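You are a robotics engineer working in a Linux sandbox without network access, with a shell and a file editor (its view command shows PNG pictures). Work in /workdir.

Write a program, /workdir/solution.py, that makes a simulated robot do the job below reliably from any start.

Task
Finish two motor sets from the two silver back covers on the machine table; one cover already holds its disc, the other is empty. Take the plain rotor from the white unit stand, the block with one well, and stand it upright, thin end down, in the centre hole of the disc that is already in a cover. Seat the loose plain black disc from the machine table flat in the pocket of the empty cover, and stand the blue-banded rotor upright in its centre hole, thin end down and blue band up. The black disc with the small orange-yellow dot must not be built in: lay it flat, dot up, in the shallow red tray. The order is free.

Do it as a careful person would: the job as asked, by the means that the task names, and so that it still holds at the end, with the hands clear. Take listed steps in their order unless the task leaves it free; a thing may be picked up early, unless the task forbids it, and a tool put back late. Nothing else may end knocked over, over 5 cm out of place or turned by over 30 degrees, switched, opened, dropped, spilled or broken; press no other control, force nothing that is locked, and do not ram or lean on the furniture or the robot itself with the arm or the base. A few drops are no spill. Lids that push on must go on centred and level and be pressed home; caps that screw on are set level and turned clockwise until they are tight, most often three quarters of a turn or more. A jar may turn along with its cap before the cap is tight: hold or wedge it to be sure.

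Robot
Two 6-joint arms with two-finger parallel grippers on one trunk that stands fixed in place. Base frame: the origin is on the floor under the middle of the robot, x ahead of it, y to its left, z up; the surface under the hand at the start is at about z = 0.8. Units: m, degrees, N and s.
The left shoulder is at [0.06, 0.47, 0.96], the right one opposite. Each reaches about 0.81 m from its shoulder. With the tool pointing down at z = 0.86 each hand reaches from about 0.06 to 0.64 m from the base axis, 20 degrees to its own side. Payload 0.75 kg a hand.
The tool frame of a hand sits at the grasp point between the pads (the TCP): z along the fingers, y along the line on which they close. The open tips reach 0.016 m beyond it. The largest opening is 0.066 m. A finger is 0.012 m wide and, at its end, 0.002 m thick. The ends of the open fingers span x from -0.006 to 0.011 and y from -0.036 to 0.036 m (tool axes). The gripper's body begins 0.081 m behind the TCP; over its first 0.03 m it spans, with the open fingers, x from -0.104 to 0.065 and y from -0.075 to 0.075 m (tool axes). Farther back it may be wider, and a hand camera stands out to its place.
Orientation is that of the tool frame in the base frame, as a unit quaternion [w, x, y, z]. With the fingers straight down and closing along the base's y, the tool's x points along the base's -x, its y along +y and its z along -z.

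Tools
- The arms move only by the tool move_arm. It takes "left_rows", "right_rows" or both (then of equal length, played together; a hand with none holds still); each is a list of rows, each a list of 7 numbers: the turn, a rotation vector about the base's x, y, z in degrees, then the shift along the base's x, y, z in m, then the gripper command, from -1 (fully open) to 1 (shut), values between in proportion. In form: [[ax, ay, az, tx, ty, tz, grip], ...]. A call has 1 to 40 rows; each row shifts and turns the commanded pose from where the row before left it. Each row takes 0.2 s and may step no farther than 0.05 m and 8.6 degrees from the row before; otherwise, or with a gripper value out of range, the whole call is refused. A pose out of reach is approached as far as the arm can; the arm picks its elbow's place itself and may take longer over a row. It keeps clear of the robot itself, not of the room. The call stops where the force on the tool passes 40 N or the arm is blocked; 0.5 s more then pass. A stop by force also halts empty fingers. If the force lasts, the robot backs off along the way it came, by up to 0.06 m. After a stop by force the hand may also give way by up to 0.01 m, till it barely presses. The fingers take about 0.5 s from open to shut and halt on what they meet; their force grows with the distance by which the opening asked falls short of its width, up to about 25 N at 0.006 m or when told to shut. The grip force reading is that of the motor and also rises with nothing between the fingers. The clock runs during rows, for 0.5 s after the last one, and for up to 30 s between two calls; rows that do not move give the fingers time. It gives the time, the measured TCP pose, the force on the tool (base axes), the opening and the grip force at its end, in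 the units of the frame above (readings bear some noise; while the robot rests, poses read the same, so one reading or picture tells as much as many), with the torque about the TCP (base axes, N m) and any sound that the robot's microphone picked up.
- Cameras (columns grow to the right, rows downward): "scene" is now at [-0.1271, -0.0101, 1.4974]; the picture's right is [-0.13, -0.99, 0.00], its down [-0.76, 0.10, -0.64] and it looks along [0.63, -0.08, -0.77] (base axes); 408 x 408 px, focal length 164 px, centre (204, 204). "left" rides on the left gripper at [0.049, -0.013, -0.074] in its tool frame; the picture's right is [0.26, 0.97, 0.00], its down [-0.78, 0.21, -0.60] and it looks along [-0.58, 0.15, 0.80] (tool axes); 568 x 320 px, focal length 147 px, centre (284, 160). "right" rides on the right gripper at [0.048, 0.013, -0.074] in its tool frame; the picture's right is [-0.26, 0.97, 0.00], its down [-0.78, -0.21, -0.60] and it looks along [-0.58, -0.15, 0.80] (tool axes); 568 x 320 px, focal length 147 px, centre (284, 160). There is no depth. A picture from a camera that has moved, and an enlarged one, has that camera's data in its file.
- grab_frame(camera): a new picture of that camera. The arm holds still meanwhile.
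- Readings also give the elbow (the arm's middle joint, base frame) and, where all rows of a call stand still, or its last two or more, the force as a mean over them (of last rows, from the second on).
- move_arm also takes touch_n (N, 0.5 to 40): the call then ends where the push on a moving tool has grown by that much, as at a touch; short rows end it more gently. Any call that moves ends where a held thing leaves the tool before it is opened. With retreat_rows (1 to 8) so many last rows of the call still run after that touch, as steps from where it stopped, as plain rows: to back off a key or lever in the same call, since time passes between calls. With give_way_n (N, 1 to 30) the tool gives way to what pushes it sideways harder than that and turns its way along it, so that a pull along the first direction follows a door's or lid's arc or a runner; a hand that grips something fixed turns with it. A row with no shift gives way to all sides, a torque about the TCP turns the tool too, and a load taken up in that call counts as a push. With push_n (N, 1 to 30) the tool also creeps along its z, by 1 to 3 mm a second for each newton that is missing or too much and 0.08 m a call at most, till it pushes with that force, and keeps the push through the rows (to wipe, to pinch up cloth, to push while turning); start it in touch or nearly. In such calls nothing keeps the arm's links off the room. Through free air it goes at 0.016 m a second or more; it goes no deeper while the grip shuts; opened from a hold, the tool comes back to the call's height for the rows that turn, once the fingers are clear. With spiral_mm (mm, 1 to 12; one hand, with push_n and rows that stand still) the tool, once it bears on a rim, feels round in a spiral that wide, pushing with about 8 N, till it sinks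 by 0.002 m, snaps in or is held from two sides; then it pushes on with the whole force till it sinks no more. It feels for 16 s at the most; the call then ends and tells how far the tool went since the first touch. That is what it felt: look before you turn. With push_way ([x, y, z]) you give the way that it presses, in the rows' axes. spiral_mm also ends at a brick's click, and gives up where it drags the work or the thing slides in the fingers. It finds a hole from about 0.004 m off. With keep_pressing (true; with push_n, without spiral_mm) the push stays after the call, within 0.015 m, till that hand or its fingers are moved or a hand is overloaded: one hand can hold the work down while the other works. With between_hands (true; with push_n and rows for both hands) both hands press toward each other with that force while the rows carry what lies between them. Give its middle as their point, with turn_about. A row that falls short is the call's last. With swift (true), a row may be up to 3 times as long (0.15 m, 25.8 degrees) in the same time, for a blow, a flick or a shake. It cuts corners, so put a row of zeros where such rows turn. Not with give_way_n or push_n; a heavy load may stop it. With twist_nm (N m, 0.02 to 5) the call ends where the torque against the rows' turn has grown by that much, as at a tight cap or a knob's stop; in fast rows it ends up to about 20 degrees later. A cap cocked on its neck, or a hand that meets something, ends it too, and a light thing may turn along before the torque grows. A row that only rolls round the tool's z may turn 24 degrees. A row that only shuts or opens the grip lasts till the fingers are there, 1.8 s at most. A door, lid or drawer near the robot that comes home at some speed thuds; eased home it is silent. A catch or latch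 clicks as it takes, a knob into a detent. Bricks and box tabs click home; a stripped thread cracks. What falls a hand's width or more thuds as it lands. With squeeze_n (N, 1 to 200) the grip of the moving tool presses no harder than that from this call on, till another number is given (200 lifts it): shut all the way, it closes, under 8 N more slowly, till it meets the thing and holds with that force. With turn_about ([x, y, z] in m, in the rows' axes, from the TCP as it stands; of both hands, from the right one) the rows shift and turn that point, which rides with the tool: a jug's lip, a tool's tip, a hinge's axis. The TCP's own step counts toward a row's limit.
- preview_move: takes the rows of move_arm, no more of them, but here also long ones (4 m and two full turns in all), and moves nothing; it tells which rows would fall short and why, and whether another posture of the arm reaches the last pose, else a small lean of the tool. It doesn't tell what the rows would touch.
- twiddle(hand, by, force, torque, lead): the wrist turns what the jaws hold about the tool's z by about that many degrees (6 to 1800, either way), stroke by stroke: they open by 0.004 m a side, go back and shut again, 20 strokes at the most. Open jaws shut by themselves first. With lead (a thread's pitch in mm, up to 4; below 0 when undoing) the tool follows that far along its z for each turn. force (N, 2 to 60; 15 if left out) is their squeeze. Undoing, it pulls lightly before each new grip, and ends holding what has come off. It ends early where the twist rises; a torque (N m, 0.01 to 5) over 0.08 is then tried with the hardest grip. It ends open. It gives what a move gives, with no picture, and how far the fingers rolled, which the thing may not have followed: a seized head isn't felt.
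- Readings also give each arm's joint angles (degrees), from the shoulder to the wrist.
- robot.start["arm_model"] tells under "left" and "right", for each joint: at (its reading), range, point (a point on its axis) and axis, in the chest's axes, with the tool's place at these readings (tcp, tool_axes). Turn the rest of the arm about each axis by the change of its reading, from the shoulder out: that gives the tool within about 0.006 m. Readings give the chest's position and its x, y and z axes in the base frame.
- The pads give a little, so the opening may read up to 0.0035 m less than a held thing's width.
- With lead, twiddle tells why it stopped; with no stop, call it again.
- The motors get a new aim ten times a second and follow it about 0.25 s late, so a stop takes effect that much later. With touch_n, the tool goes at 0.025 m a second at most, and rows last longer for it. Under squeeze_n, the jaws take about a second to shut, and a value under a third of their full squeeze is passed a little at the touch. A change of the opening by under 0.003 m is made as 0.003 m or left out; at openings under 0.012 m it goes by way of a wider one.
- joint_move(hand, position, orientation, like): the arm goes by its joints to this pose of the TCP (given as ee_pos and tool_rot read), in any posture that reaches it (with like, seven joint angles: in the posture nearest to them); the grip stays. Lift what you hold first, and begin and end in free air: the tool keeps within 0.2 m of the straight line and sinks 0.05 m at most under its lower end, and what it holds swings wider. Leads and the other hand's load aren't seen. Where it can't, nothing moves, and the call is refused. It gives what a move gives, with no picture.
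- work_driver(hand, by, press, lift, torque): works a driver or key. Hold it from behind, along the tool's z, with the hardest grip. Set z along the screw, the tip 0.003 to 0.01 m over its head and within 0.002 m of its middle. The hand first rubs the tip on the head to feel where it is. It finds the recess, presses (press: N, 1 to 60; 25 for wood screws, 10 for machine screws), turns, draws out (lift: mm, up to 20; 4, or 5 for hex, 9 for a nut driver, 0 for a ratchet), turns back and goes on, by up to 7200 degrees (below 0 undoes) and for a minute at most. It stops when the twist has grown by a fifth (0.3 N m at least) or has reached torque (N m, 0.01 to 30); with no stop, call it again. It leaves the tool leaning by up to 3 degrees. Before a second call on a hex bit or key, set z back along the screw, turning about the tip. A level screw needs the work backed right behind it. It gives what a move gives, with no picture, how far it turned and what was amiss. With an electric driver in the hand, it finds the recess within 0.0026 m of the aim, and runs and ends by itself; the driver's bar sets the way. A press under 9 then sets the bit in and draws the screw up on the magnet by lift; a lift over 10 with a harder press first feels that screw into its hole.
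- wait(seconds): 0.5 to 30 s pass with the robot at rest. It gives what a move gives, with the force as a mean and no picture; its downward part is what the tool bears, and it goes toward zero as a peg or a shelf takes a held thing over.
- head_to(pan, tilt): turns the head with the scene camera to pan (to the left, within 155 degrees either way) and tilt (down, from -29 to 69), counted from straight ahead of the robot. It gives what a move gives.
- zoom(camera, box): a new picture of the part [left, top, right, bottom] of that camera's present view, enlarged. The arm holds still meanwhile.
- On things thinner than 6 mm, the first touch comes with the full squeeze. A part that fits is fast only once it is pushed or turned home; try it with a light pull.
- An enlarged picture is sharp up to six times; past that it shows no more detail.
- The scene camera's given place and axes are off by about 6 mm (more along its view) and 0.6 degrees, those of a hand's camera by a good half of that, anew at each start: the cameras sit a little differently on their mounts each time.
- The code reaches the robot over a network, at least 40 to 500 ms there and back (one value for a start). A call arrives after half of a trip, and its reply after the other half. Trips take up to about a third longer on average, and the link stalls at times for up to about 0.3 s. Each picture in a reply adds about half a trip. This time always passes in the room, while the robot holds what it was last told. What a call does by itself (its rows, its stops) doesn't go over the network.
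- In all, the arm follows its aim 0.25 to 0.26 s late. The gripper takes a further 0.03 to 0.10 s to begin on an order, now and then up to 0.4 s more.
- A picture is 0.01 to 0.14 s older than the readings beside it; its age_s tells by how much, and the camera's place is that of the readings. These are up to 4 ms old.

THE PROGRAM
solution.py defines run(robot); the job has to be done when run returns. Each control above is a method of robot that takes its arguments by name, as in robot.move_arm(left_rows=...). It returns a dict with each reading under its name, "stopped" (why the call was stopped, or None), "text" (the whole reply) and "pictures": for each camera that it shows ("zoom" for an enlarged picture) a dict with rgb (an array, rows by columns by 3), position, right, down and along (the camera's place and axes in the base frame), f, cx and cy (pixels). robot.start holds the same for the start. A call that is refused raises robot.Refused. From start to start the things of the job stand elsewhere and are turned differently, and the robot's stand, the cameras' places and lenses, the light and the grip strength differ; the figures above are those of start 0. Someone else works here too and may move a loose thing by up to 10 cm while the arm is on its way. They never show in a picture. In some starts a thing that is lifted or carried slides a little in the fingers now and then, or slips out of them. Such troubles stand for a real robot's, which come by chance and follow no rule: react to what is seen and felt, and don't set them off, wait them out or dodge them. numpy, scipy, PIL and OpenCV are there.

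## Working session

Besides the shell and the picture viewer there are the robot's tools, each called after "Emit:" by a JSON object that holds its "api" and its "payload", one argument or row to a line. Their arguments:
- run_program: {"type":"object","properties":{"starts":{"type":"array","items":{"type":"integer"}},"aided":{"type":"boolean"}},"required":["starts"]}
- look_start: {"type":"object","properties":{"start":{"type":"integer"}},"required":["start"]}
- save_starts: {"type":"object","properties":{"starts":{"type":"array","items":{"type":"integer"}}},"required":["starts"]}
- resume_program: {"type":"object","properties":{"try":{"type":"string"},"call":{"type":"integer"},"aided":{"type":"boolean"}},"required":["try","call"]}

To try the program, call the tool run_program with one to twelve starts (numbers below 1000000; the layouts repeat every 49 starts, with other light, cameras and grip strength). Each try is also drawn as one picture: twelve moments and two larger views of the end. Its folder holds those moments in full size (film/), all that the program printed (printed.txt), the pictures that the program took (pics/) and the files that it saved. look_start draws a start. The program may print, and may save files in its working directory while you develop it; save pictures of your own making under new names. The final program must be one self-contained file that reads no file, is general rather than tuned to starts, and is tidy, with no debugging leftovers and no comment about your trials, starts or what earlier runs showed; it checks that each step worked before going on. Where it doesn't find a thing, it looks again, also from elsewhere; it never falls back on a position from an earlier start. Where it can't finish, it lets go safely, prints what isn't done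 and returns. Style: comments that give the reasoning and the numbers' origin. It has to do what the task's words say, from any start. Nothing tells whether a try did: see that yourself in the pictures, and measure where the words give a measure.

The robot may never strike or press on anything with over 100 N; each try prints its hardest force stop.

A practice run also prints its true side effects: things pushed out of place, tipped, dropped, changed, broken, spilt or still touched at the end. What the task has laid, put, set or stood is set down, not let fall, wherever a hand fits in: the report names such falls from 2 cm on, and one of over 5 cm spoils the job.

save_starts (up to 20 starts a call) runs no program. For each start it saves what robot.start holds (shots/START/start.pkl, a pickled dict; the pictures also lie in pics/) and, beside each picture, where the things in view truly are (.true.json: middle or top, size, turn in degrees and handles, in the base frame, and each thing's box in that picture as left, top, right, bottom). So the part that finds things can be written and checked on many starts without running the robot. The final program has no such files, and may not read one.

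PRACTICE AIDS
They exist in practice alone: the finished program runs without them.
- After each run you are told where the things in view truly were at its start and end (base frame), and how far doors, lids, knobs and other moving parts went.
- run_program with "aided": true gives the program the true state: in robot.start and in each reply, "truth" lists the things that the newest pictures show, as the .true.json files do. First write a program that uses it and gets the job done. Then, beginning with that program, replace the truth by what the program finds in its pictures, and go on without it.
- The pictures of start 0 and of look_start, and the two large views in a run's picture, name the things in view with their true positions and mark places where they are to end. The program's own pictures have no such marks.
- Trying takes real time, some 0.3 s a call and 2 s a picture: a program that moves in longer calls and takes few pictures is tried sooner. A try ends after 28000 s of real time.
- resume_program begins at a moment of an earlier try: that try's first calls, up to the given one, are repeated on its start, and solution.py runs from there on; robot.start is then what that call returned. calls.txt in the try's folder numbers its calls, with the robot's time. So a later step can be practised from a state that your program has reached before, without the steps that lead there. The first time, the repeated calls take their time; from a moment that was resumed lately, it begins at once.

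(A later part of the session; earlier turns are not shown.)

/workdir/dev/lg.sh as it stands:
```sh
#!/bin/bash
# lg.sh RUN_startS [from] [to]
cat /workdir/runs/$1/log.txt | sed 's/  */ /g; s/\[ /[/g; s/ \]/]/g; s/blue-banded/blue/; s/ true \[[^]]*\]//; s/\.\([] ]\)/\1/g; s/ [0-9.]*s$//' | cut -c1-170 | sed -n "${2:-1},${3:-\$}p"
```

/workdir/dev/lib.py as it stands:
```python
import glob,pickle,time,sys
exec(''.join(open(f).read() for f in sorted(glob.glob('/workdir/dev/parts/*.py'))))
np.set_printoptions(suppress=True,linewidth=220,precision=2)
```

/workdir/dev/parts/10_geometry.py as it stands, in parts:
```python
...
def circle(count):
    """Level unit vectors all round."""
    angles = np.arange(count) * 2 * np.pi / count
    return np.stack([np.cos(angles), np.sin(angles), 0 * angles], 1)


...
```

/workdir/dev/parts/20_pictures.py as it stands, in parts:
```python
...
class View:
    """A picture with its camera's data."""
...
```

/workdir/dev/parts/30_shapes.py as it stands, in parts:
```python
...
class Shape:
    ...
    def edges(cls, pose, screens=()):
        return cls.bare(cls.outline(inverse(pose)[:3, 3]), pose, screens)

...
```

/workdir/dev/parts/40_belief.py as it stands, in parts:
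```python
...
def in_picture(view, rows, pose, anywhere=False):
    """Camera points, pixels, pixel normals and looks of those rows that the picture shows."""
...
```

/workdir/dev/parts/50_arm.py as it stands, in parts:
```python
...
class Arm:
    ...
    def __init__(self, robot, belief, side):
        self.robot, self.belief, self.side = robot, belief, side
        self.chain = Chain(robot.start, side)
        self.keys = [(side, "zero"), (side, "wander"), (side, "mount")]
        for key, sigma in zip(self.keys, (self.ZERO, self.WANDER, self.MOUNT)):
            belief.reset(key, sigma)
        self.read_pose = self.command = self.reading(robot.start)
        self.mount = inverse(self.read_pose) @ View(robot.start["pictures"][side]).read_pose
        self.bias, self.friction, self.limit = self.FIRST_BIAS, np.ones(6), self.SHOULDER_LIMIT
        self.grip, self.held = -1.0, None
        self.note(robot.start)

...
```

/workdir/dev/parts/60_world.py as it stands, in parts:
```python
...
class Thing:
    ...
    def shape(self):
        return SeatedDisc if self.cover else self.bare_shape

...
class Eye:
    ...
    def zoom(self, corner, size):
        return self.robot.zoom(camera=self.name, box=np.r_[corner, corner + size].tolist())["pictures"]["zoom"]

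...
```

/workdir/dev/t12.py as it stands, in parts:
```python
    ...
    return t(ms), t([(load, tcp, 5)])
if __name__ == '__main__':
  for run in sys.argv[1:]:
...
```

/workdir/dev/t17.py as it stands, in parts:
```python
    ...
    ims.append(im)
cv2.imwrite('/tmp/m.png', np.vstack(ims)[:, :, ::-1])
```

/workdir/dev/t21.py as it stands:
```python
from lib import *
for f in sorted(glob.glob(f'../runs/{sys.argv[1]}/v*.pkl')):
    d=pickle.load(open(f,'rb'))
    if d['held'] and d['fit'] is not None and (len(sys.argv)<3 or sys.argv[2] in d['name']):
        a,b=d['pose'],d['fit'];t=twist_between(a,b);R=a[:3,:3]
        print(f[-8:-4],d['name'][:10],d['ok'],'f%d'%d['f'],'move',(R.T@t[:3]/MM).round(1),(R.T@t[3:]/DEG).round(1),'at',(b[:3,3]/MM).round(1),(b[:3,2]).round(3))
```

```bash
cd /workdir/dev; ./lg.sh 022_start6 | awk '/TAKE blue/{f=1} f' | grep -v "scene.* ok \|fingers" | head -90
```

```text
 177.0 c106 TAKE blue rotor right lean 55
 179.4 c107 jaws 54 -> 54.1
 183.8 c108 travel right to [452.3 -252 914.4] miss [0.4 1.1 -0.7 -0.2 -0.1 -0.1] q [24.7 46.1 53.1 11 113.6 26.7] zero [-1.3 -0.5 0.7 3.1 -1.1 -1.3]
 183.8 c109 v054 right blue rotor ok f317 sup 0.75 n 134 sur 2.0 err [3 -0.5 -0.1] tilt 90.0/90
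 183.8 c110 v055 right dotted disc ok f435 sup 0.93 n 41 sur 1.7 err [7.4 -1.8 -4.1] tilt 0.1/0
 186.7 c111 line miss [0.2 0.2 -1 0 0] F [17 9 -1] over -2.5
 186.7 c112 v056 right blue rotor ok f239 sup 0.67 n 114 sur 0.8 err [3.1 -1.1 -0.2] tilt 90.0/90
 189.7 c113 line miss [-1 0.3 1.1 -0 -0] F [-12 -5 -2] over -2.5
 189.7 c114 v057 right blue rotor ok f173 sup 0.68 n 109 sur 0.3 err [3.4 -1.4 -0.2] tilt 90.0/90
 191.4 c115 edge miss [-0.6 -0.3 -0.9 0 0.2] F [-9 -3 -3]
 192.8 c116 jaws 0 -> 39.3
 192.8 c117 v058 right blue rotor HELD ok f156 sup 0.75 n 94 sur 1.0 err [3.6 -1 -0.2] tilt 90.0/90
 192.8 c117 taken; grip error [0.8 0.4 -0.8 0.1 0.2 0]
 192.8 c117 SET blue rotor
 196.7 c118 line miss [2.1 0.5 -0.5 0 0.5] F [-1 0 -11] over 0.5
 196.7 c119 v059 right blue rotor HELD ok f161 sup 0.68 n 86 sur 1.0 err [3.8 -1.1 -0.6] tilt 89.7/91
 199.6 c120 relieved q [26.5 52.2 59.5 -2.1 122.6 28.8] over -0.1 limit 10.7
 207.2 c121 travel right to [456.1 -167.5 917.9] miss [-0.1 0.5 2 0.2 -0.2 0.5] q [20.9 24.6 100.4 63.4 57.1 -110.1] zero [-1.3 -0.5 0.5 3.3 -0.5 -1.3]
 207.2 c122 v060 right blue rotor HELD ok f162 sup 0.72 n 94 sur 3.0 err [2.4 2.5 2.4] tilt 0.0/3
 207.2 c123 v061 right blue rotor HELD ok f458 sup 0.55 n 27 sur 2.4 err [2.4 2.1 2.2] tilt 0.3/3
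 207.2 c123 v062 right empty cover ok f458 sup 0.91 n 30 sur 1.5 err [2.2 -0.9 0.1] tilt 0.1/0
 207.2 c123 v063 right plain disc ok f458 sup 1.00 n 22 sur 0.5 err [2.7 -1.5 0.6] tilt 0.1/0
 207.2 c124 v064 right blue rotor HELD ok f664 sup 0.62 n 23 sur 4.2 err [2.4 1.9 0.6] tilt 0.2/3
 207.2 c124 v065 right stand FAIL f664 sup 0.25 n 20 sur 2.2 err [4.5 0.1 -0] tilt 0.1/0
 207.2 c125 v066 right blue rotor HELD FAIL f741 None err [2.4 1.9 0.6] tilt 0.2/3
 207.2 c125 v067 right plain rotor FAIL f741 sup 0.36 n 21 sur 3.8 err [4.1 0.6 0.2] tilt 0.9/0
 207.2 c126 v068 right blue rotor HELD FAIL f883 None err [2.4 1.9 0.6] tilt 0.2/3
 207.2 c126 v069 right filled cover ok f883 sup 0.52 n 16 sur 1.3 err [4.7 0.5 -0.2] tilt 0.1/0
 207.2 c126 v070 right built-in disc FAIL f883 None err [4.3 0.9 0.7] tilt 0.0/0
 210.1 c127 line miss [1 0.4 1 0.1 -0.1] F [5 3 -10] over -1.1
 210.1 c128 v071 right blue rotor HELD ok f169 sup 0.66 n 86 sur 1.0 err [2.5 1.8 1.3] tilt 0.1/3
 210.1 c129 v072 right blue rotor HELD FAIL f443 sup 0.50 n 25 sur 2.0 err [2.5 1.8 1.3] tilt 0.1/3
 210.1 c129 v073 right empty cover ok f443 sup 0.90 n 38 sur 1.1 err [1.9 -0.6 0.1] tilt 0.1/0
 210.1 c129 v074 right plain disc ok f443 sup 0.91 n 29 sur 0.7 err [2.5 -1.3 0.7] tilt 0.1/0
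 212.1 c130 edge miss [-1 0.3 -0.5 -0.3 0.5] F [10 3 -10]
 213.5 c131 edge miss [-0.8 0.7 0.1 -0.2 -0.2] F [-2 1 -9]
 214.8 c132 edge miss [-0.2 -0.4 0.7 -0.1 -0.2] F [-3 0 -9]
 216.2 c133 edge miss [0.6 1.9 8.7 0.6 -1.2] F [0 1 -5]
 217.6 c134 line miss [-1.8 -0.3 1.8 0 0] F [1 0 -10] over -1.2
 217.6 c135 v075 right blue rotor HELD ok f170 sup 0.72 n 95 sur 1.3 err [1.9 2.8 0.9] tilt 1.3/4
 217.6 c136 v076 right blue rotor HELD FAIL f449 sup 0.45 n 24 sur 1.9 err [1.9 2.8 0.9] tilt 1.3/4
 217.6 c136 v077 right empty cover ok f449 sup 0.88 n 36 sur 0.3 err [1.7 -0.8 0.1] tilt 0.1/0
 217.6 c136 v078 right plain disc ok f449 sup 0.93 n 28 sur 0.5 err [2.3 -1.6 0.7] tilt 0.1/0
 219.6 c137 edge miss [-1.2 -0.2 -1.5 -1.1 -0.4] F [-2 -1 -10]
 220.9 c138 edge miss [0.7 0.1 1.1 -1 -1.3] F [-4 -2 -10]
 222.3 c139 edge miss [0.6 0.5 1.5 -0.9 -0.9] F [0 -1 -9]
 223.7 c140 edge miss [-0.7 0.3 -1.7 -1.1 -0.2] F [-3 -1 -11]
 225.1 c141 edge miss [0.4 0.5 1.6 -0.9 -0.5] F [-2 -1 -10]
 226.4 c142 edge miss [0.1 0.5 -0 -1 -0.3] F [-2 -1 -10]
 227.8 c143 edge miss [1.5 2 8.7 -0.6 -1.3] F [1 -1 -5]
 229.2 c144 line miss [-0.2 0.1 0 0.1 -0.1] F [3 0 -10] over -1.1
 229.2 c145 v079 right blue rotor HELD ok f172 sup 0.68 n 88 sur 0.4 err [2 2.3 1] tilt 0.8/3
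 229.2 c146 v080 right blue rotor HELD ok f434 sup 0.58 n 30 sur 2.1 err [2 2.1 0.8] tilt 0.8/3
 229.2 c146 v081 right empty cover ok f434 sup 0.86 n 37 sur 0.5 err [1.6 -0.9 0.1] tilt 0.1/0
 229.2 c146 v082 right plain disc ok f434 sup 0.97 n 29 sur 0.6 err [2.2 -1.6 0.7] tilt 0.1/0
 231.2 c147 edge miss [0 -0.6 -1.9 0.7 0.3] F [-2 1 -11]
 232.6 c148 edge miss [1 -0.1 0 0.8 -0] F [-2 0 -11]
 234.0 c149 edge miss [0.6 -0 0.3 0.8 0.4] F [1 0 -11]
 235.3 c150 edge miss [0.3 0.2 0.8 0.8 0.8] F [-3 -2 -11]
 236.7 c151 edge miss [1.6 2.2 8.4 1.2 -0.8] F [-7 -2 -7]
 238.1 c152 line miss [0.6 1.1 1.7 0.2 0] F [4 1 -10] over -1.1
 238.1 c153 v083 right blue rotor HELD ok f171 sup 0.67 n 89 sur 0.7 err [1.8 3 1.3] tilt 1.0/3
 238.1 c154 v084 right blue rotor HELD FAIL f452 sup 0.47 n 25 sur 2.2 err [1.8 3 1.3] tilt 1.0/3
 238.1 c154 v085 right empty cover ok f452 sup 0.86 n 36 sur 0.3 err [1.6 -1 0.1] tilt 0.1/0
 238.1 c154 v086 right plain disc ok f452 sup 0.91 n 29 sur 0.5 err [2.2 -1.8 0.7] tilt 0.1/0
 240.1 c155 edge miss [0.1 0.1 1.6 -1.1 -0.1] F [-3 0 -10]
 241.6 c156 edge miss [0.2 -0.3 0.2 -1.3 -0.2] F [2 0 -10]
 243.1 c157 edge miss [2 3 11.1 -0.3 -1.2] F [-11 -2 -4]
 244.4 c158 line miss [1.6 -0.8 1.4 -0.2 -0.3] F [3 0 -10] over -1.1
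 244.4 c159 v087 right blue rotor HELD ok f172 sup 0.66 n 86 sur 1.7 err [2.4 2.6 1.3] tilt 0.4/3
 244.4 c160 v088 right blue rotor HELD ok f460 sup 0.52 n 26 sur 2.2 err [2.4 2.4 1.1] tilt 0.4/3
 244.4 c160 v089 right empty cover ok f460 sup 0.84 n 37 sur 0.5 err [1.6 -1 0.1] tilt 0.1/0
 244.4 c160 v090 right plain disc ok f460 sup 0.80 n 24 sur 0.7 err [2.3 -1.8 0.7] tilt 0.1/0
 246.5 c161 edge miss [-0.4 0.2 -0.3 -0.1 0.3] F [1 0 -11]
 247.9 c162 edge miss [1.6 2 8.5 0.4 -1.2] F [-10 -2 -5]
 249.3 c163 line miss [0 0.3 -0.5 0.1 -0.1] F [3 2 -10] over -1.1
 249.3 c164 v091 right blue rotor HELD ok f172 sup 0.67 n 89 sur 0.5 err [2.1 2.6 1.1] tilt 0.1/4
 249.3 c165 v092 right blue rotor HELD ok f452 sup 0.53 n 27 sur 2.2 err [2.1 2.4 0.9] tilt 0.2/4
 249.3 c165 v093 right empty cover ok f452 sup 0.88 n 36 sur 0.1 err [1.6 -0.9 0.1] tilt 0.1/0
 249.3 c165 v094 right plain disc ok f452 sup 0.93 n 28 sur 0.5 err [2.3 -1.7 0.7] tilt 0.1/0
 251.3 c166 edge miss [-0.2 -0.1 0 -0.1 -0.3] F [3 1 -10]
 252.7 c167 edge miss [1.5 2 8.5 0.5 -1.3] F [-7 -2 -5]
 252.7 c167 PRINT the rotor does not go in
 255.3 c168 line miss [-0.5 0.6 1.4 -0 0.1] F [2 0 -9] over -1.1
 255.3 c168 SET blue rotor
 255.3 c169 v095 right blue rotor HELD ok f172 sup 0.65 n 86 sur 1.2 err [2.5 1.3 0.7] tilt 1.3/3
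 255.3 c169 relieved q [19.4 26.1 98.9 64 62 -115.1] over -1.1 limit 10.7
 257.2 c170 travel right to [454.7 -171.6 922.2] miss [0.6 0.1 -1 0.1 -0.1 0.1] q [19.6 24.3 102.4 67.6 58.1 -114.4] zero [-1.3 -0.4 0.5 3.2 -0.5 -1.3]
 257.2 c171 v096 right blue rotor HELD ok f170 sup 0.68 n 88 sur 0.5 err [1.9 1.7 0.5] tilt 1.0/3
 257.2 c172 v097 right blue rotor HELD FAIL f507 sup 0.50 n 23 sur 1.1 err [1.9 1.7 0.5] tilt 1.0/3
```

```bash
cd /workdir/dev; cat > t22.py <<'E'
from lib import *
# enlarged overlay: t22.py run v1 v2 ... -> /tmp/m.png
def load(run,n):
    d=pickle.load(open(f'../runs/{run}/v{int(n):03d}.pkl','rb'));rgb=cv2.imdecode(d['rgb'],1)
    v=View(dict(rgb=rgb,f=d['f'],cx=d['centre'][0]+.5,cy=d['centre'][1]+.5,position=d['read_pose'][:3,3],right=d['read_pose'][:3,0],down=d['read_pose'][:3,1],along=d['read_pose'][:3,2]))
    v.hidden=np.unpackbits(d['hidden'])[:rgb.shape[0]*rgb.shape[1]].reshape(rgb.shape[:2]);sh=globals()[d['shape']]
    return d,v,(lambda p:sh.edges(p,d['screens']))
def crop(v,o,poses,size=560):
    px=[in_picture(v,o(P),P)[1] for P,c in poses];a=np.vstack(px);lo=np.maximum(a.min(0)-15,0).astype(int);hi=np.minimum(a.max(0)+15,v.size).astype(int)
    s=size/max(hi-lo);im=cv2.resize(np.ascontiguousarray(v.rgb[lo[1]:hi[1],lo[0]:hi[0]]),None,fx=s,fy=s,interpolation=cv2.INTER_CUBIC)
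    for p,(P,c) in zip(px,poses):
        for q in p: cv2.circle(im,tuple(np.rint((q-lo+.5)*s-.5).astype(int).tolist()),1,c,-1)
    return im
def sheet(ims,out='/tmp/m.png'):
    h=max(i.shape[0] for i in ims);cv2.imwrite(out,np.hstack([np.pad(i,((0,h-i.shape[0]),(0,4),(0,0))) for i in ims])[:,:,::-1])
if __name__=='__main__':
    ims=[]
    for n in sys.argv[2:]:
        d,v,o=load(sys.argv[1],n);ims.append(crop(v,o,[(d['pose'],(0,255,0))]+([(d['fit'],(255,0,0))] if d['fit'] is not None else [])))
    sheet(ims)
E
python3 t22.py 022_start6 59 60 71 72; python3 t21.py 022_start6 blue | head -12| sed 's/  */ /g'
```

```text
v058 blue-bande True f156 move [ 0. -0.5 0.2] [ 0.2 -0.1 0. ] at [-1. -9.1 92.3] [0.21 0.98 0.01]
v059 blue-bande True f161 move [1. 0.1 0.1] [-0.5 -0.8 -0. ] at [-0.7 -9.1 93.3] [ 0.22 0.98 -0. ]
v060 blue-bande True f162 move [ 3.9 -0.2 -1.8] [ 0.2 0.2 -0. ] at [ -0.7 -10.9 97.2] [0.21 0.98 0. ]
v061 blue-bande True f458 move [-0.7 0. -0.2] [-0. 0.4 0. ] at [ -0.7 -11. 96.4] [0.21 0.98 0.01]
v064 blue-bande True f664 move [0. 0.4 0.1] [0.5 0.1 0. ] at [ -0.3 -11. 96.7] [0.21 0.98 0.01]
v071 blue-bande True f169 move [ 0.4 -0.2 0.1] [-0. 0.2 -0. ] at [ -0.5 -10.8 97.1] [0.21 0.98 0.01]
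v072 blue-bande False f443 move [-0.1 -0.1 -0.1] [-0.4 0. -0. ] at [ -0.7 -10.9 97. ] [0.22 0.97 0.01]
v075 blue-bande True f170 move [ 0.1 -0.2 -0. ] [ 0.2 1.5 -0. ] at [ -0.7 -10.8 97.3] [0.21 0.98 0.04]
v076 blue-bande False f449 move [-0.2 -0.1 -0.2] [-0.3 -0.1 -0. ] at [ -0.8 -11. 97.2] [0.22 0.97 0.03]
v079 blue-bande True f172 move [-0. 0. -0.2] [-0. -0.7 0. ] at [ -0.6 -11. 97.3] [0.21 0.98 0.02]
v080 blue-bande True f434 move [-0.3 -0.1 -0.2] [-0.3 0. -0. ] at [ -0.8 -11.2 97.1] [0.22 0.98 0.02]
v083 blue-bande True f171 move [ 0.3 -0. 0.3] [0.3 1.3 0. ] at [ -0.7 -10.8 97.5] [0.21 0.98 0.04]Exception ignored on flushing sys.stdout:
BrokenPipeError: [Errno 32] Broken pipe
```

View /tmp/m.png

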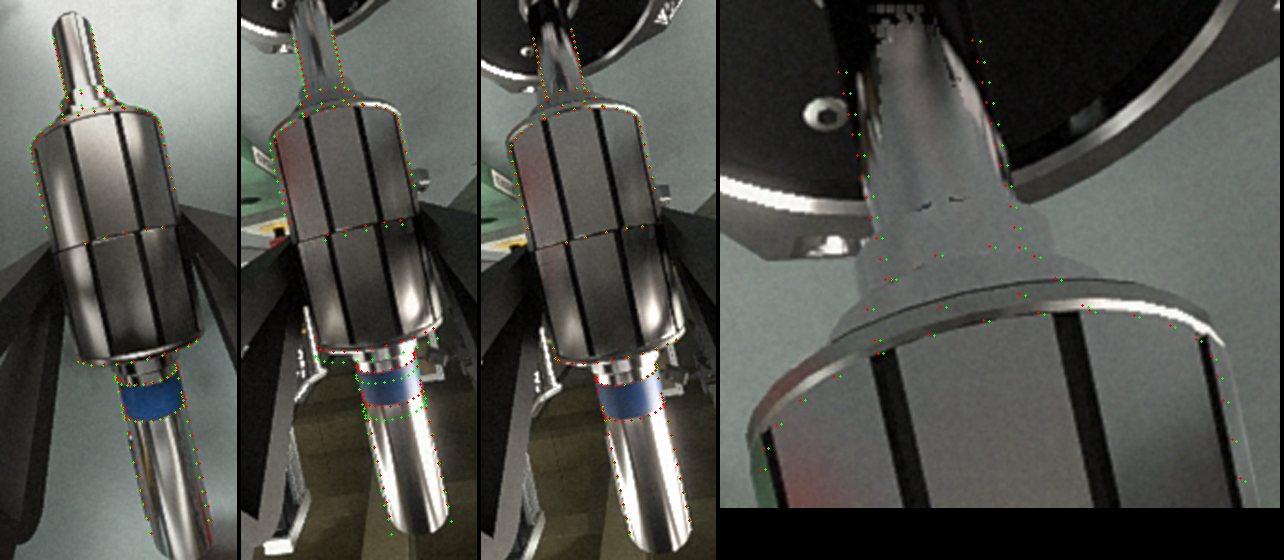

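```bash
cd /workdir; cat > solution.py <<'E'
import pickle, numpy as np
def run(robot):
    out=[]
    for cx,cy in ((262,25),(262,70),(270,110),(280,150),(290,190),(300,225),(310,265),(320,293)):
        x=min(max(cx-47,0),568-95); y=min(max(cy-27,0),320-54)
        out.append(robot.zoom(camera="right",box=[x,y,x+568/6,y+320/6])["pictures"]["zoom"])
    w=robot.grab_frame(camera="scene")["pictures"]["scene"]
    p=np.array([0.453,-0.163,0.89])-w["position"]; R=np.array([w["right"],w["down"],w["along"]]); c=R@p; u=w["cx"]+w["f"]*c[0]/c[2]; v=w["cy"]+w["f"]*c[1]/c[2]
    out.append(robot.zoom(camera="scene",box=[u-34,v-34,u+34,v+34])["pictures"]["zoom"])
    out.append(robot.grab_frame(camera="right")["pictures"]["right"])
    pickle.dump(out,open("z.pkl","wb"))
E
```

```text
(no output)
```

Emit:
{"api": "resume_program", "payload": {
  "try": "022_start6",
  "call": 132
}}

```text
start 6: the program ran to its end; ended at 216 s after 11 calls; force stops 0; side effects: spare rotor is still touched; picture: runs/023_start6/film.png
truly, at the start (base frame, m): rotor middle [0.477, 0.065, 0.912], turned -90.0 degrees; inertia disc bore top [0.415, 0.23, 0.798], turned -102.0 degrees; inertia disc middle [0.33, -0.059, 0.804], turned 14.0 degrees; back cover pocket top [0.453, -0.163, 0.813], turned 14.0 degrees; blue banded rotor middle [0.455, -0.252, 0.82], turned -90.0 degrees; inertia disc bore top [0.33, -0.059, 0.785], turned -163.0 degrees; test disc middle [0.328, 0.056, 0.806], turned -58.0 degrees; red reject tray top [0.687, -0.192, 0.803], turned 2.0 degrees; back cover middle [0.453, -0.163, 0.812], turned 16.0 degrees; top drawer middle [0.436, 0.626, 0.637], slid to 0.0 (shut 0.0, open 0.34); white unit stand middle [0.477, 0.065, 0.834],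 turned -90.0 degrees; bench scale middle [0.41, -0.45, 0.809], turned -90.0 degrees; bench scale tare button middle [0.324, -0.505, 0.819], slid to -0.0 (shut 0.0, open 0.002); green rack middle [0.595, 0.01, 0.811], turned -90.0 degrees
truly, at the end (base frame, m): rotor middle [0.416, 0.23, 0.88], turned 50.0 degrees; inertia disc bore top [0.415, 0.23, 0.798], turned -102.0 degrees; inertia disc middle [0.453, -0.164, 0.817], turned 2.0 degrees; back cover pocket top [0.453, -0.165, 0.813], turned 18.0 degrees; blue banded rotor middle [0.453, -0.168, 0.905], turned 84.0 degrees; inertia disc bore top [0.453, -0.164, 0.798], turned -175.0 degrees; test disc middle [0.664, -0.187, 0.81], turned -118.0 degrees; red reject tray top [0.687, -0.192, 0.803], turned 2.0 degrees; back cover middle [0.453, -0.165, 0.812], turned 20.0 degrees; white unit stand middle [0.477, 0.065, 0.834], turned -90.0 degrees; green rack middle [0.595, 0.01, 0.811], turned -90.0 degrees; red reject tray middle [0.687, -0.192, 0.815], turned 2.0 degrees; bench scale middle [0.41, -0.45, 0.809], turned -90.0 degrees; inertia disc middle [0.415, 0.23, 0.817], turned -90.0 degrees; back cover middle [0.415, 0.23, 0.812], turned -90.0 degrees; press power switch middle [0.576, 0.25, 0.844], turned to 90.0 degrees (shut 0.0, open 90.0)
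truly, parts that move: top drawer slides from 0 (shut) to 340 (open) mm: 0 at the start, 0 to 0 on the way, 0 at the end; bench scale tare button slides from 0 (shut) to 2 (open) mm: -0 at the start, -0 to -0 on the way, -0 at the end; gauge measure button slides from 0 (shut) to 4 (open) mm: -0 at the start, -0 to -0 on the way, -0 at the end; gauge probe slides from 0 (shut) to 60 (open) mm: -0 at the start, -0 to -0 on the way, -0 at the end; arbor press ram slides from 0 (shut) to 39 (open) mm: 0 at the start, 0 to 0 on the way, 0 at the end; arbor press lever turns from 0 (shut) to 90 (open) degrees: -0 at the start, -0 to -0 on the way, -0 at the end; press power switch turns from 0 (shut) to 90 (open) degrees: 90 at the start, 90 to 90 on the way, 90 at the end; red emergency stop slides from 0 (shut) to 8 (open) mm: 0 at the start, 0 to 0 on the way, 0 at the end
```

```bash
cd /workdir; python3 - <<'E'
import pickle,cv2,numpy as np
Z=pickle.load(open('runs/023_start6/z.pkl','rb'))
w=Z[9]['rgb'];big=cv2.resize(w,None,fx=6,fy=6,interpolation=cv2.INTER_CUBIC)
for z in Z[:8]:
    x=int(round(284*6-z['cx']));y=int(round(160*6-z['cy']));h,ww=z['rgb'].shape[:2]
    big[y:y+h,x:x+ww]=z['rgb'][:big.shape[0]-y]
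a=big[0:1500,1200:2100];a=cv2.resize(a,None,fx=.7,fy=.7,interpolation=cv2.INTER_AREA)
s=cv2.resize(Z[8]['rgb'][20:400,80:330],None,fx=2.7,fy=2.7,interpolation=cv2.INTER_CUBIC)
s=np.pad(s,((0,a.shape[0]-s.shape[0]),(0,0),(0,0)))
cv2.imwrite('/tmp/m.png',np.hstack([a,s])[:,:,::-1])
E
```

```text
(no output)
```

View /tmp/m.png

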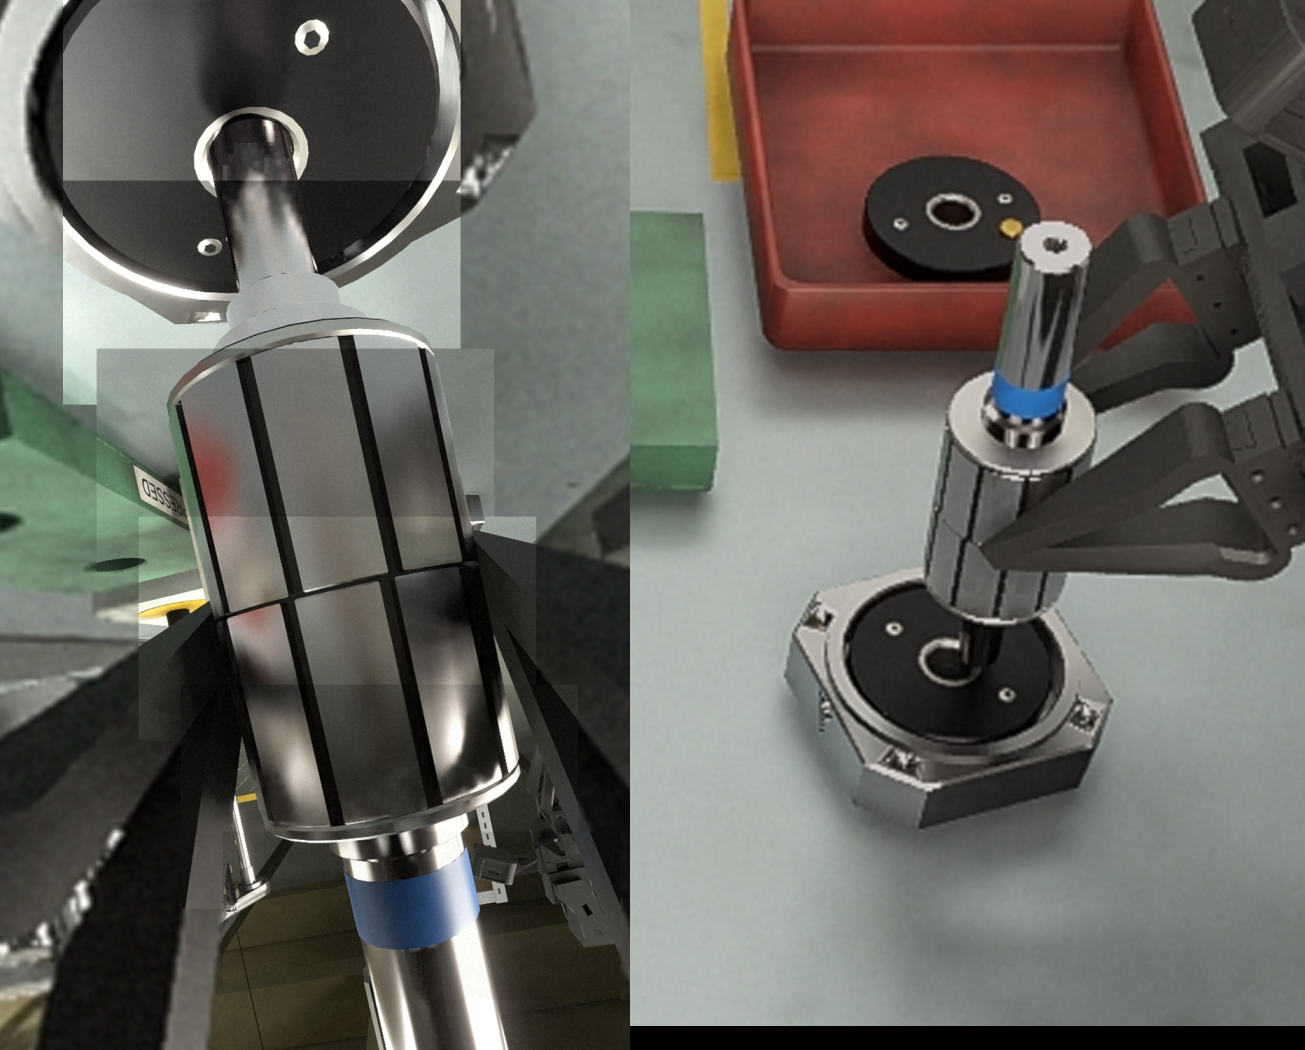

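```bash
cd /workdir/dev; ./lg.sh 022_start4 | awk '/SET plain disc/{f=1} f' | grep -v "scene.* ok \|fingers" | head -32; ./lg.sh 022_start4 | grep -B8 -A8 "left the tool" | cut -c1-150; ./lg.sh 022_start6 | grep -B5 -A9 "left the tool" | cut -c1-150
```

```text
 179.7 c99 SET plain disc
 183.6 c100 line miss [-0.7 -0.5 -2.1 -0.2 0.3] F [3 4 -3] over -4.3
 183.6 c101 v046 right plain disc HELD ok f490 sup 1.00 n 93 sur 0.1 err [-1.2 -3.3 -0.3] tilt 1.0/0
 183.6 c101 relieved q [46.3 17.8 106.8 1.3 51.4 2.7] over -4.3 limit 10.7
 190.5 c102 travel right to [478.1 -57.9 874.5] miss [-0.5 0.4 2 0 0.2 0] q [44.3 51.4 43 1.6 80.5 0.7] zero [0.2 -0.3 1 -1 -0.6 -1.3]
 190.5 c103 v047 right plain disc HELD ok f490 sup 0.87 n 81 sur 0.1 err [1 -2 -0] tilt 0.2/1
 190.5 c104 v048 right plain disc HELD ok f458 sup 0.73 n 30 sur 0.1 err [1 -2 -0] tilt 0.3/1
 190.5 c104 v049 right empty cover ok f458 sup 0.82 n 33 sur 2.3 err [0.5 -2.9 -0.1] tilt 0.1/0
 190.5 c105 v050 right plain disc HELD FAIL f841 None err [0.3 -2.9 0.6] tilt 0.7/1
 190.5 c105 v051 right dotted disc ok f841 sup 0.77 n 72 sur 0.8 err [0.8 -2.9 -0.3] tilt 0.5/0
 193.5 c106 line miss [0.5 0.5 -2.7 -0.1 -0.1] F [18 17 -2] over -0.9
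 193.5 c107 v052 right plain disc HELD ok f490 sup 0.63 n 59 sur 0.2 err [0.2 -2.5 1.3] tilt 0.3/1
 193.5 c108 v053 right plain disc HELD ok f437 sup 0.65 n 36 sur 0.5 err [0.2 -2.5 1.2] tilt 0.2/1
 193.5 c108 v054 right empty cover ok f437 sup 0.86 n 31 sur 0.5 err [0.9 -2.8 -0.1] tilt 0.1/0
 195.7 c109 edge miss [1.3 1.6 3.9 -0.3 0.1] F [11 12 0]
 197.2 c110 jaws 66 -> 66.0
 200.5 c111 line miss [1.5 1.7 4.7 0.2 -0.1] F [-9 -9 -3] over -1.7
 200.5 c112 v055 right empty cover ok f396 sup 0.88 n 63 sur 1.5 err [1 -2.4 -0.1] tilt 0.1/0
 200.5 c112 v056 right plain disc ok f396 sup 1.00 n 40 sur 3.3 err [1.2 -2 -0.2] tilt 9.1/11
 200.5 c113 v057 right plain disc ok f881 sup 1.00 n 40 sur 0.9 err [1.1 -2.1 0.2] tilt 10.7/11
 200.5 c113 PRINT the plain disc does not show flat in the pocket
 209.6 c114 travel right to [330 -440 1040] miss [1 1.3 -3.3 -0.2 0.4 -0.1] q [6.5 -15.5 110.4 0.8 85.5 8.2] zero [0.2 -0.2 0.8 -1 -0.4 -1.4]
 209.6 c123 find plain disc SeatedDisc err [1.5 -4.5 -5.5] tilt 0.1/11
 209.6 c123 STOCK done [1, 1, 1, 0]
 209.6 c123 TAKE blue rotor right lean 55
 214.1 c124 jaws 54 -> 54.1
 221.4 c125 travel right to [448.2 -256 914.2] miss [-1.1 -0.5 3.8 0.1 -0.6 -0.1] q [22.8 43.4 56.7 14.9 111.4 26] zero [0.2 -0.3 0.8 -0.9 -0.4 -1.5]
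 221.4 c126 v065 right blue rotor ok f338 sup 0.68 n 121 sur 1.8 err [-0.4 -2.8 -0.3] tilt 90.0/90
 221.4 c127 v066 right empty cover ok f696 sup 0.76 n 22 sur 1.6 err [-0.2 -3.8 -0.1] tilt 0.1/0
 221.4 c127 v067 right plain disc FAIL f696 None err [1.3 -4.6 -5.5] tilt 0.1/11
 224.7 c128 line miss [-0.7 0 -2.6 -0 0.1] F [-9 -4 -2] over -2.6
 224.7 c129 v068 right blue rotor ok f248 sup 0.71 n 121 sur 0.7 err [-0 -2.9 -0.3] tilt 90.1/90
 380.6 c237 edge miss [0.7 0.4 0.2 -0.2 0] F [3 3 -10]
 382.1 c238 edge miss [0.5 -0.1 0.7 -0.5 0.1] F [-3 -6 -11]
 383.6 c239 edge miss [1.5 1.1 7.7 0.4 -0.4] F [1 3 -7]
 383.6 c239 PRINT the rotor does not go in
 386.1 c240 line miss [-0.7 -1 -2.1 -0.5 0] F [-5 -9 -12] over 1.4
 386.1 c240 SET blue rotor
 386.1 c241 v132 right blue rotor HELD ok f171 sup 0.68 n 84 sur 0.2 err [1.4 -3.3 0.1] tilt 0.1/1
 390.1 c242 relieved q [58.2 44 72.5 -49.6 101.9 93.7] over -0.2 limit 10.7
 394.2 c243 PRINT the right arm stopped: stopped in row 14 (right hand): the held thing left the tool; the commanded pose is now the measured one
 394.2 c243 PRINT the blue rotor is not in the fingers, which read 0 mm
 395.6 c244 jaws 14 -> 13.9
 402.1 c245 travel right to [330 -440 1040] miss [2.1 1.7 11.3 0.6 -0.4 -1.4] q [6 -16.1 108.3 1.5 87.3 9] zero [0.2 -0.2 0.6 -0.9 -0.3 -1.4]
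 402.1 c245 fingers right True [4.5 5.7 -6.2 -0.1 0 -0.1]
 402.1 c245 fingers left True [-1.8 -0.6 -4.1 0 -0 0]
 402.1 c254 v133 scene stand ok f1016 sup 0.99 n 95 sur 0.7 err [-0.1 -3.1 0] tilt 0.1/0
 402.1 c254 v134 scene tray ok f1016 sup 0.94 n 73 sur 1.0 err [0 -2.5 0.2] tilt 0.4/0
 402.1 c254 v135 scene filled cover ok f1016 sup 0.73 n 43 sur 0.8 err [-0.7 -3.7 0] tilt 0.2/0
 117.6 c61 relieved q [64.2 38.4 75.7 -4.7 42 3.3] over -1.8 limit 10.7
 124.3 c62 travel right to [664.3 -199.6 872.7] miss [-0.3 1 0.1 -0.5 0.3 -0.1] q [26.7 56.3 38.7 -8.6 61.4 12.9] zero [-1 -0.9 1.2 3 -1 -0.5]
 124.3 c63 v024 right dotted disc HELD ok f517 sup 0.91 n 85 sur 1.8 err [2 1.4 4.2] tilt 1.1/1
 124.3 c64 v025 right dotted disc HELD ok f211 sup 0.92 n 83 sur 0.6 err [2 1.4 3.2] tilt 1.1/1
 124.3 c64 v026 right tray ok f211 sup 1.00 n 39 sur 3.0 err [5.6 -1.6 0.1] tilt 0.1/0
 127.0 c65 PRINT the right arm stopped: stopped in row 5 (right hand): the held thing left the tool; the commanded pose is now the measured one
 127.0 c65 PRINT the dotted disc is not in the fingers, which read 0 mm
 128.4 c66 jaws 14 -> 14.0
 137.0 c67 travel right to [330 -440 1040] miss [5.1 2.7 19.2 0.2 -1.6 0.1] q [8 -16 106.7 -2.9 88.7 7.6] zero [-1.2 -0.6 0.9 2.9 -1.3 -1]
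 137.0 c67 fingers right True [1.1 -0.4 -0.4 0 -0.1 -0]
 137.0 c67 fingers left True [3.9 0.9 -4.2 0.1 0 -0.1]
 137.0 c76 v027 scene stand ok f1100 sup 0.83 n 80 sur 0.6 err [4.8 0.6 0.1] tilt 0.1/0
 137.0 c76 v028 scene tray ok f1100 sup 0.82 n 64 sur 1.2 err [6.7 -2.3 0.1] tilt 0.1/0
 137.0 c76 v029 scene filled cover ok f1100 sup 0.83 n 49 sur 0.8 err [4.4 0.8 -0.1] tilt 0.1/0
 137.0 c76 v030 scene empty cover ok f1100 sup 0.79 n 114 sur 0.3 err [4.5 0 -0] tilt 0.1/0
```

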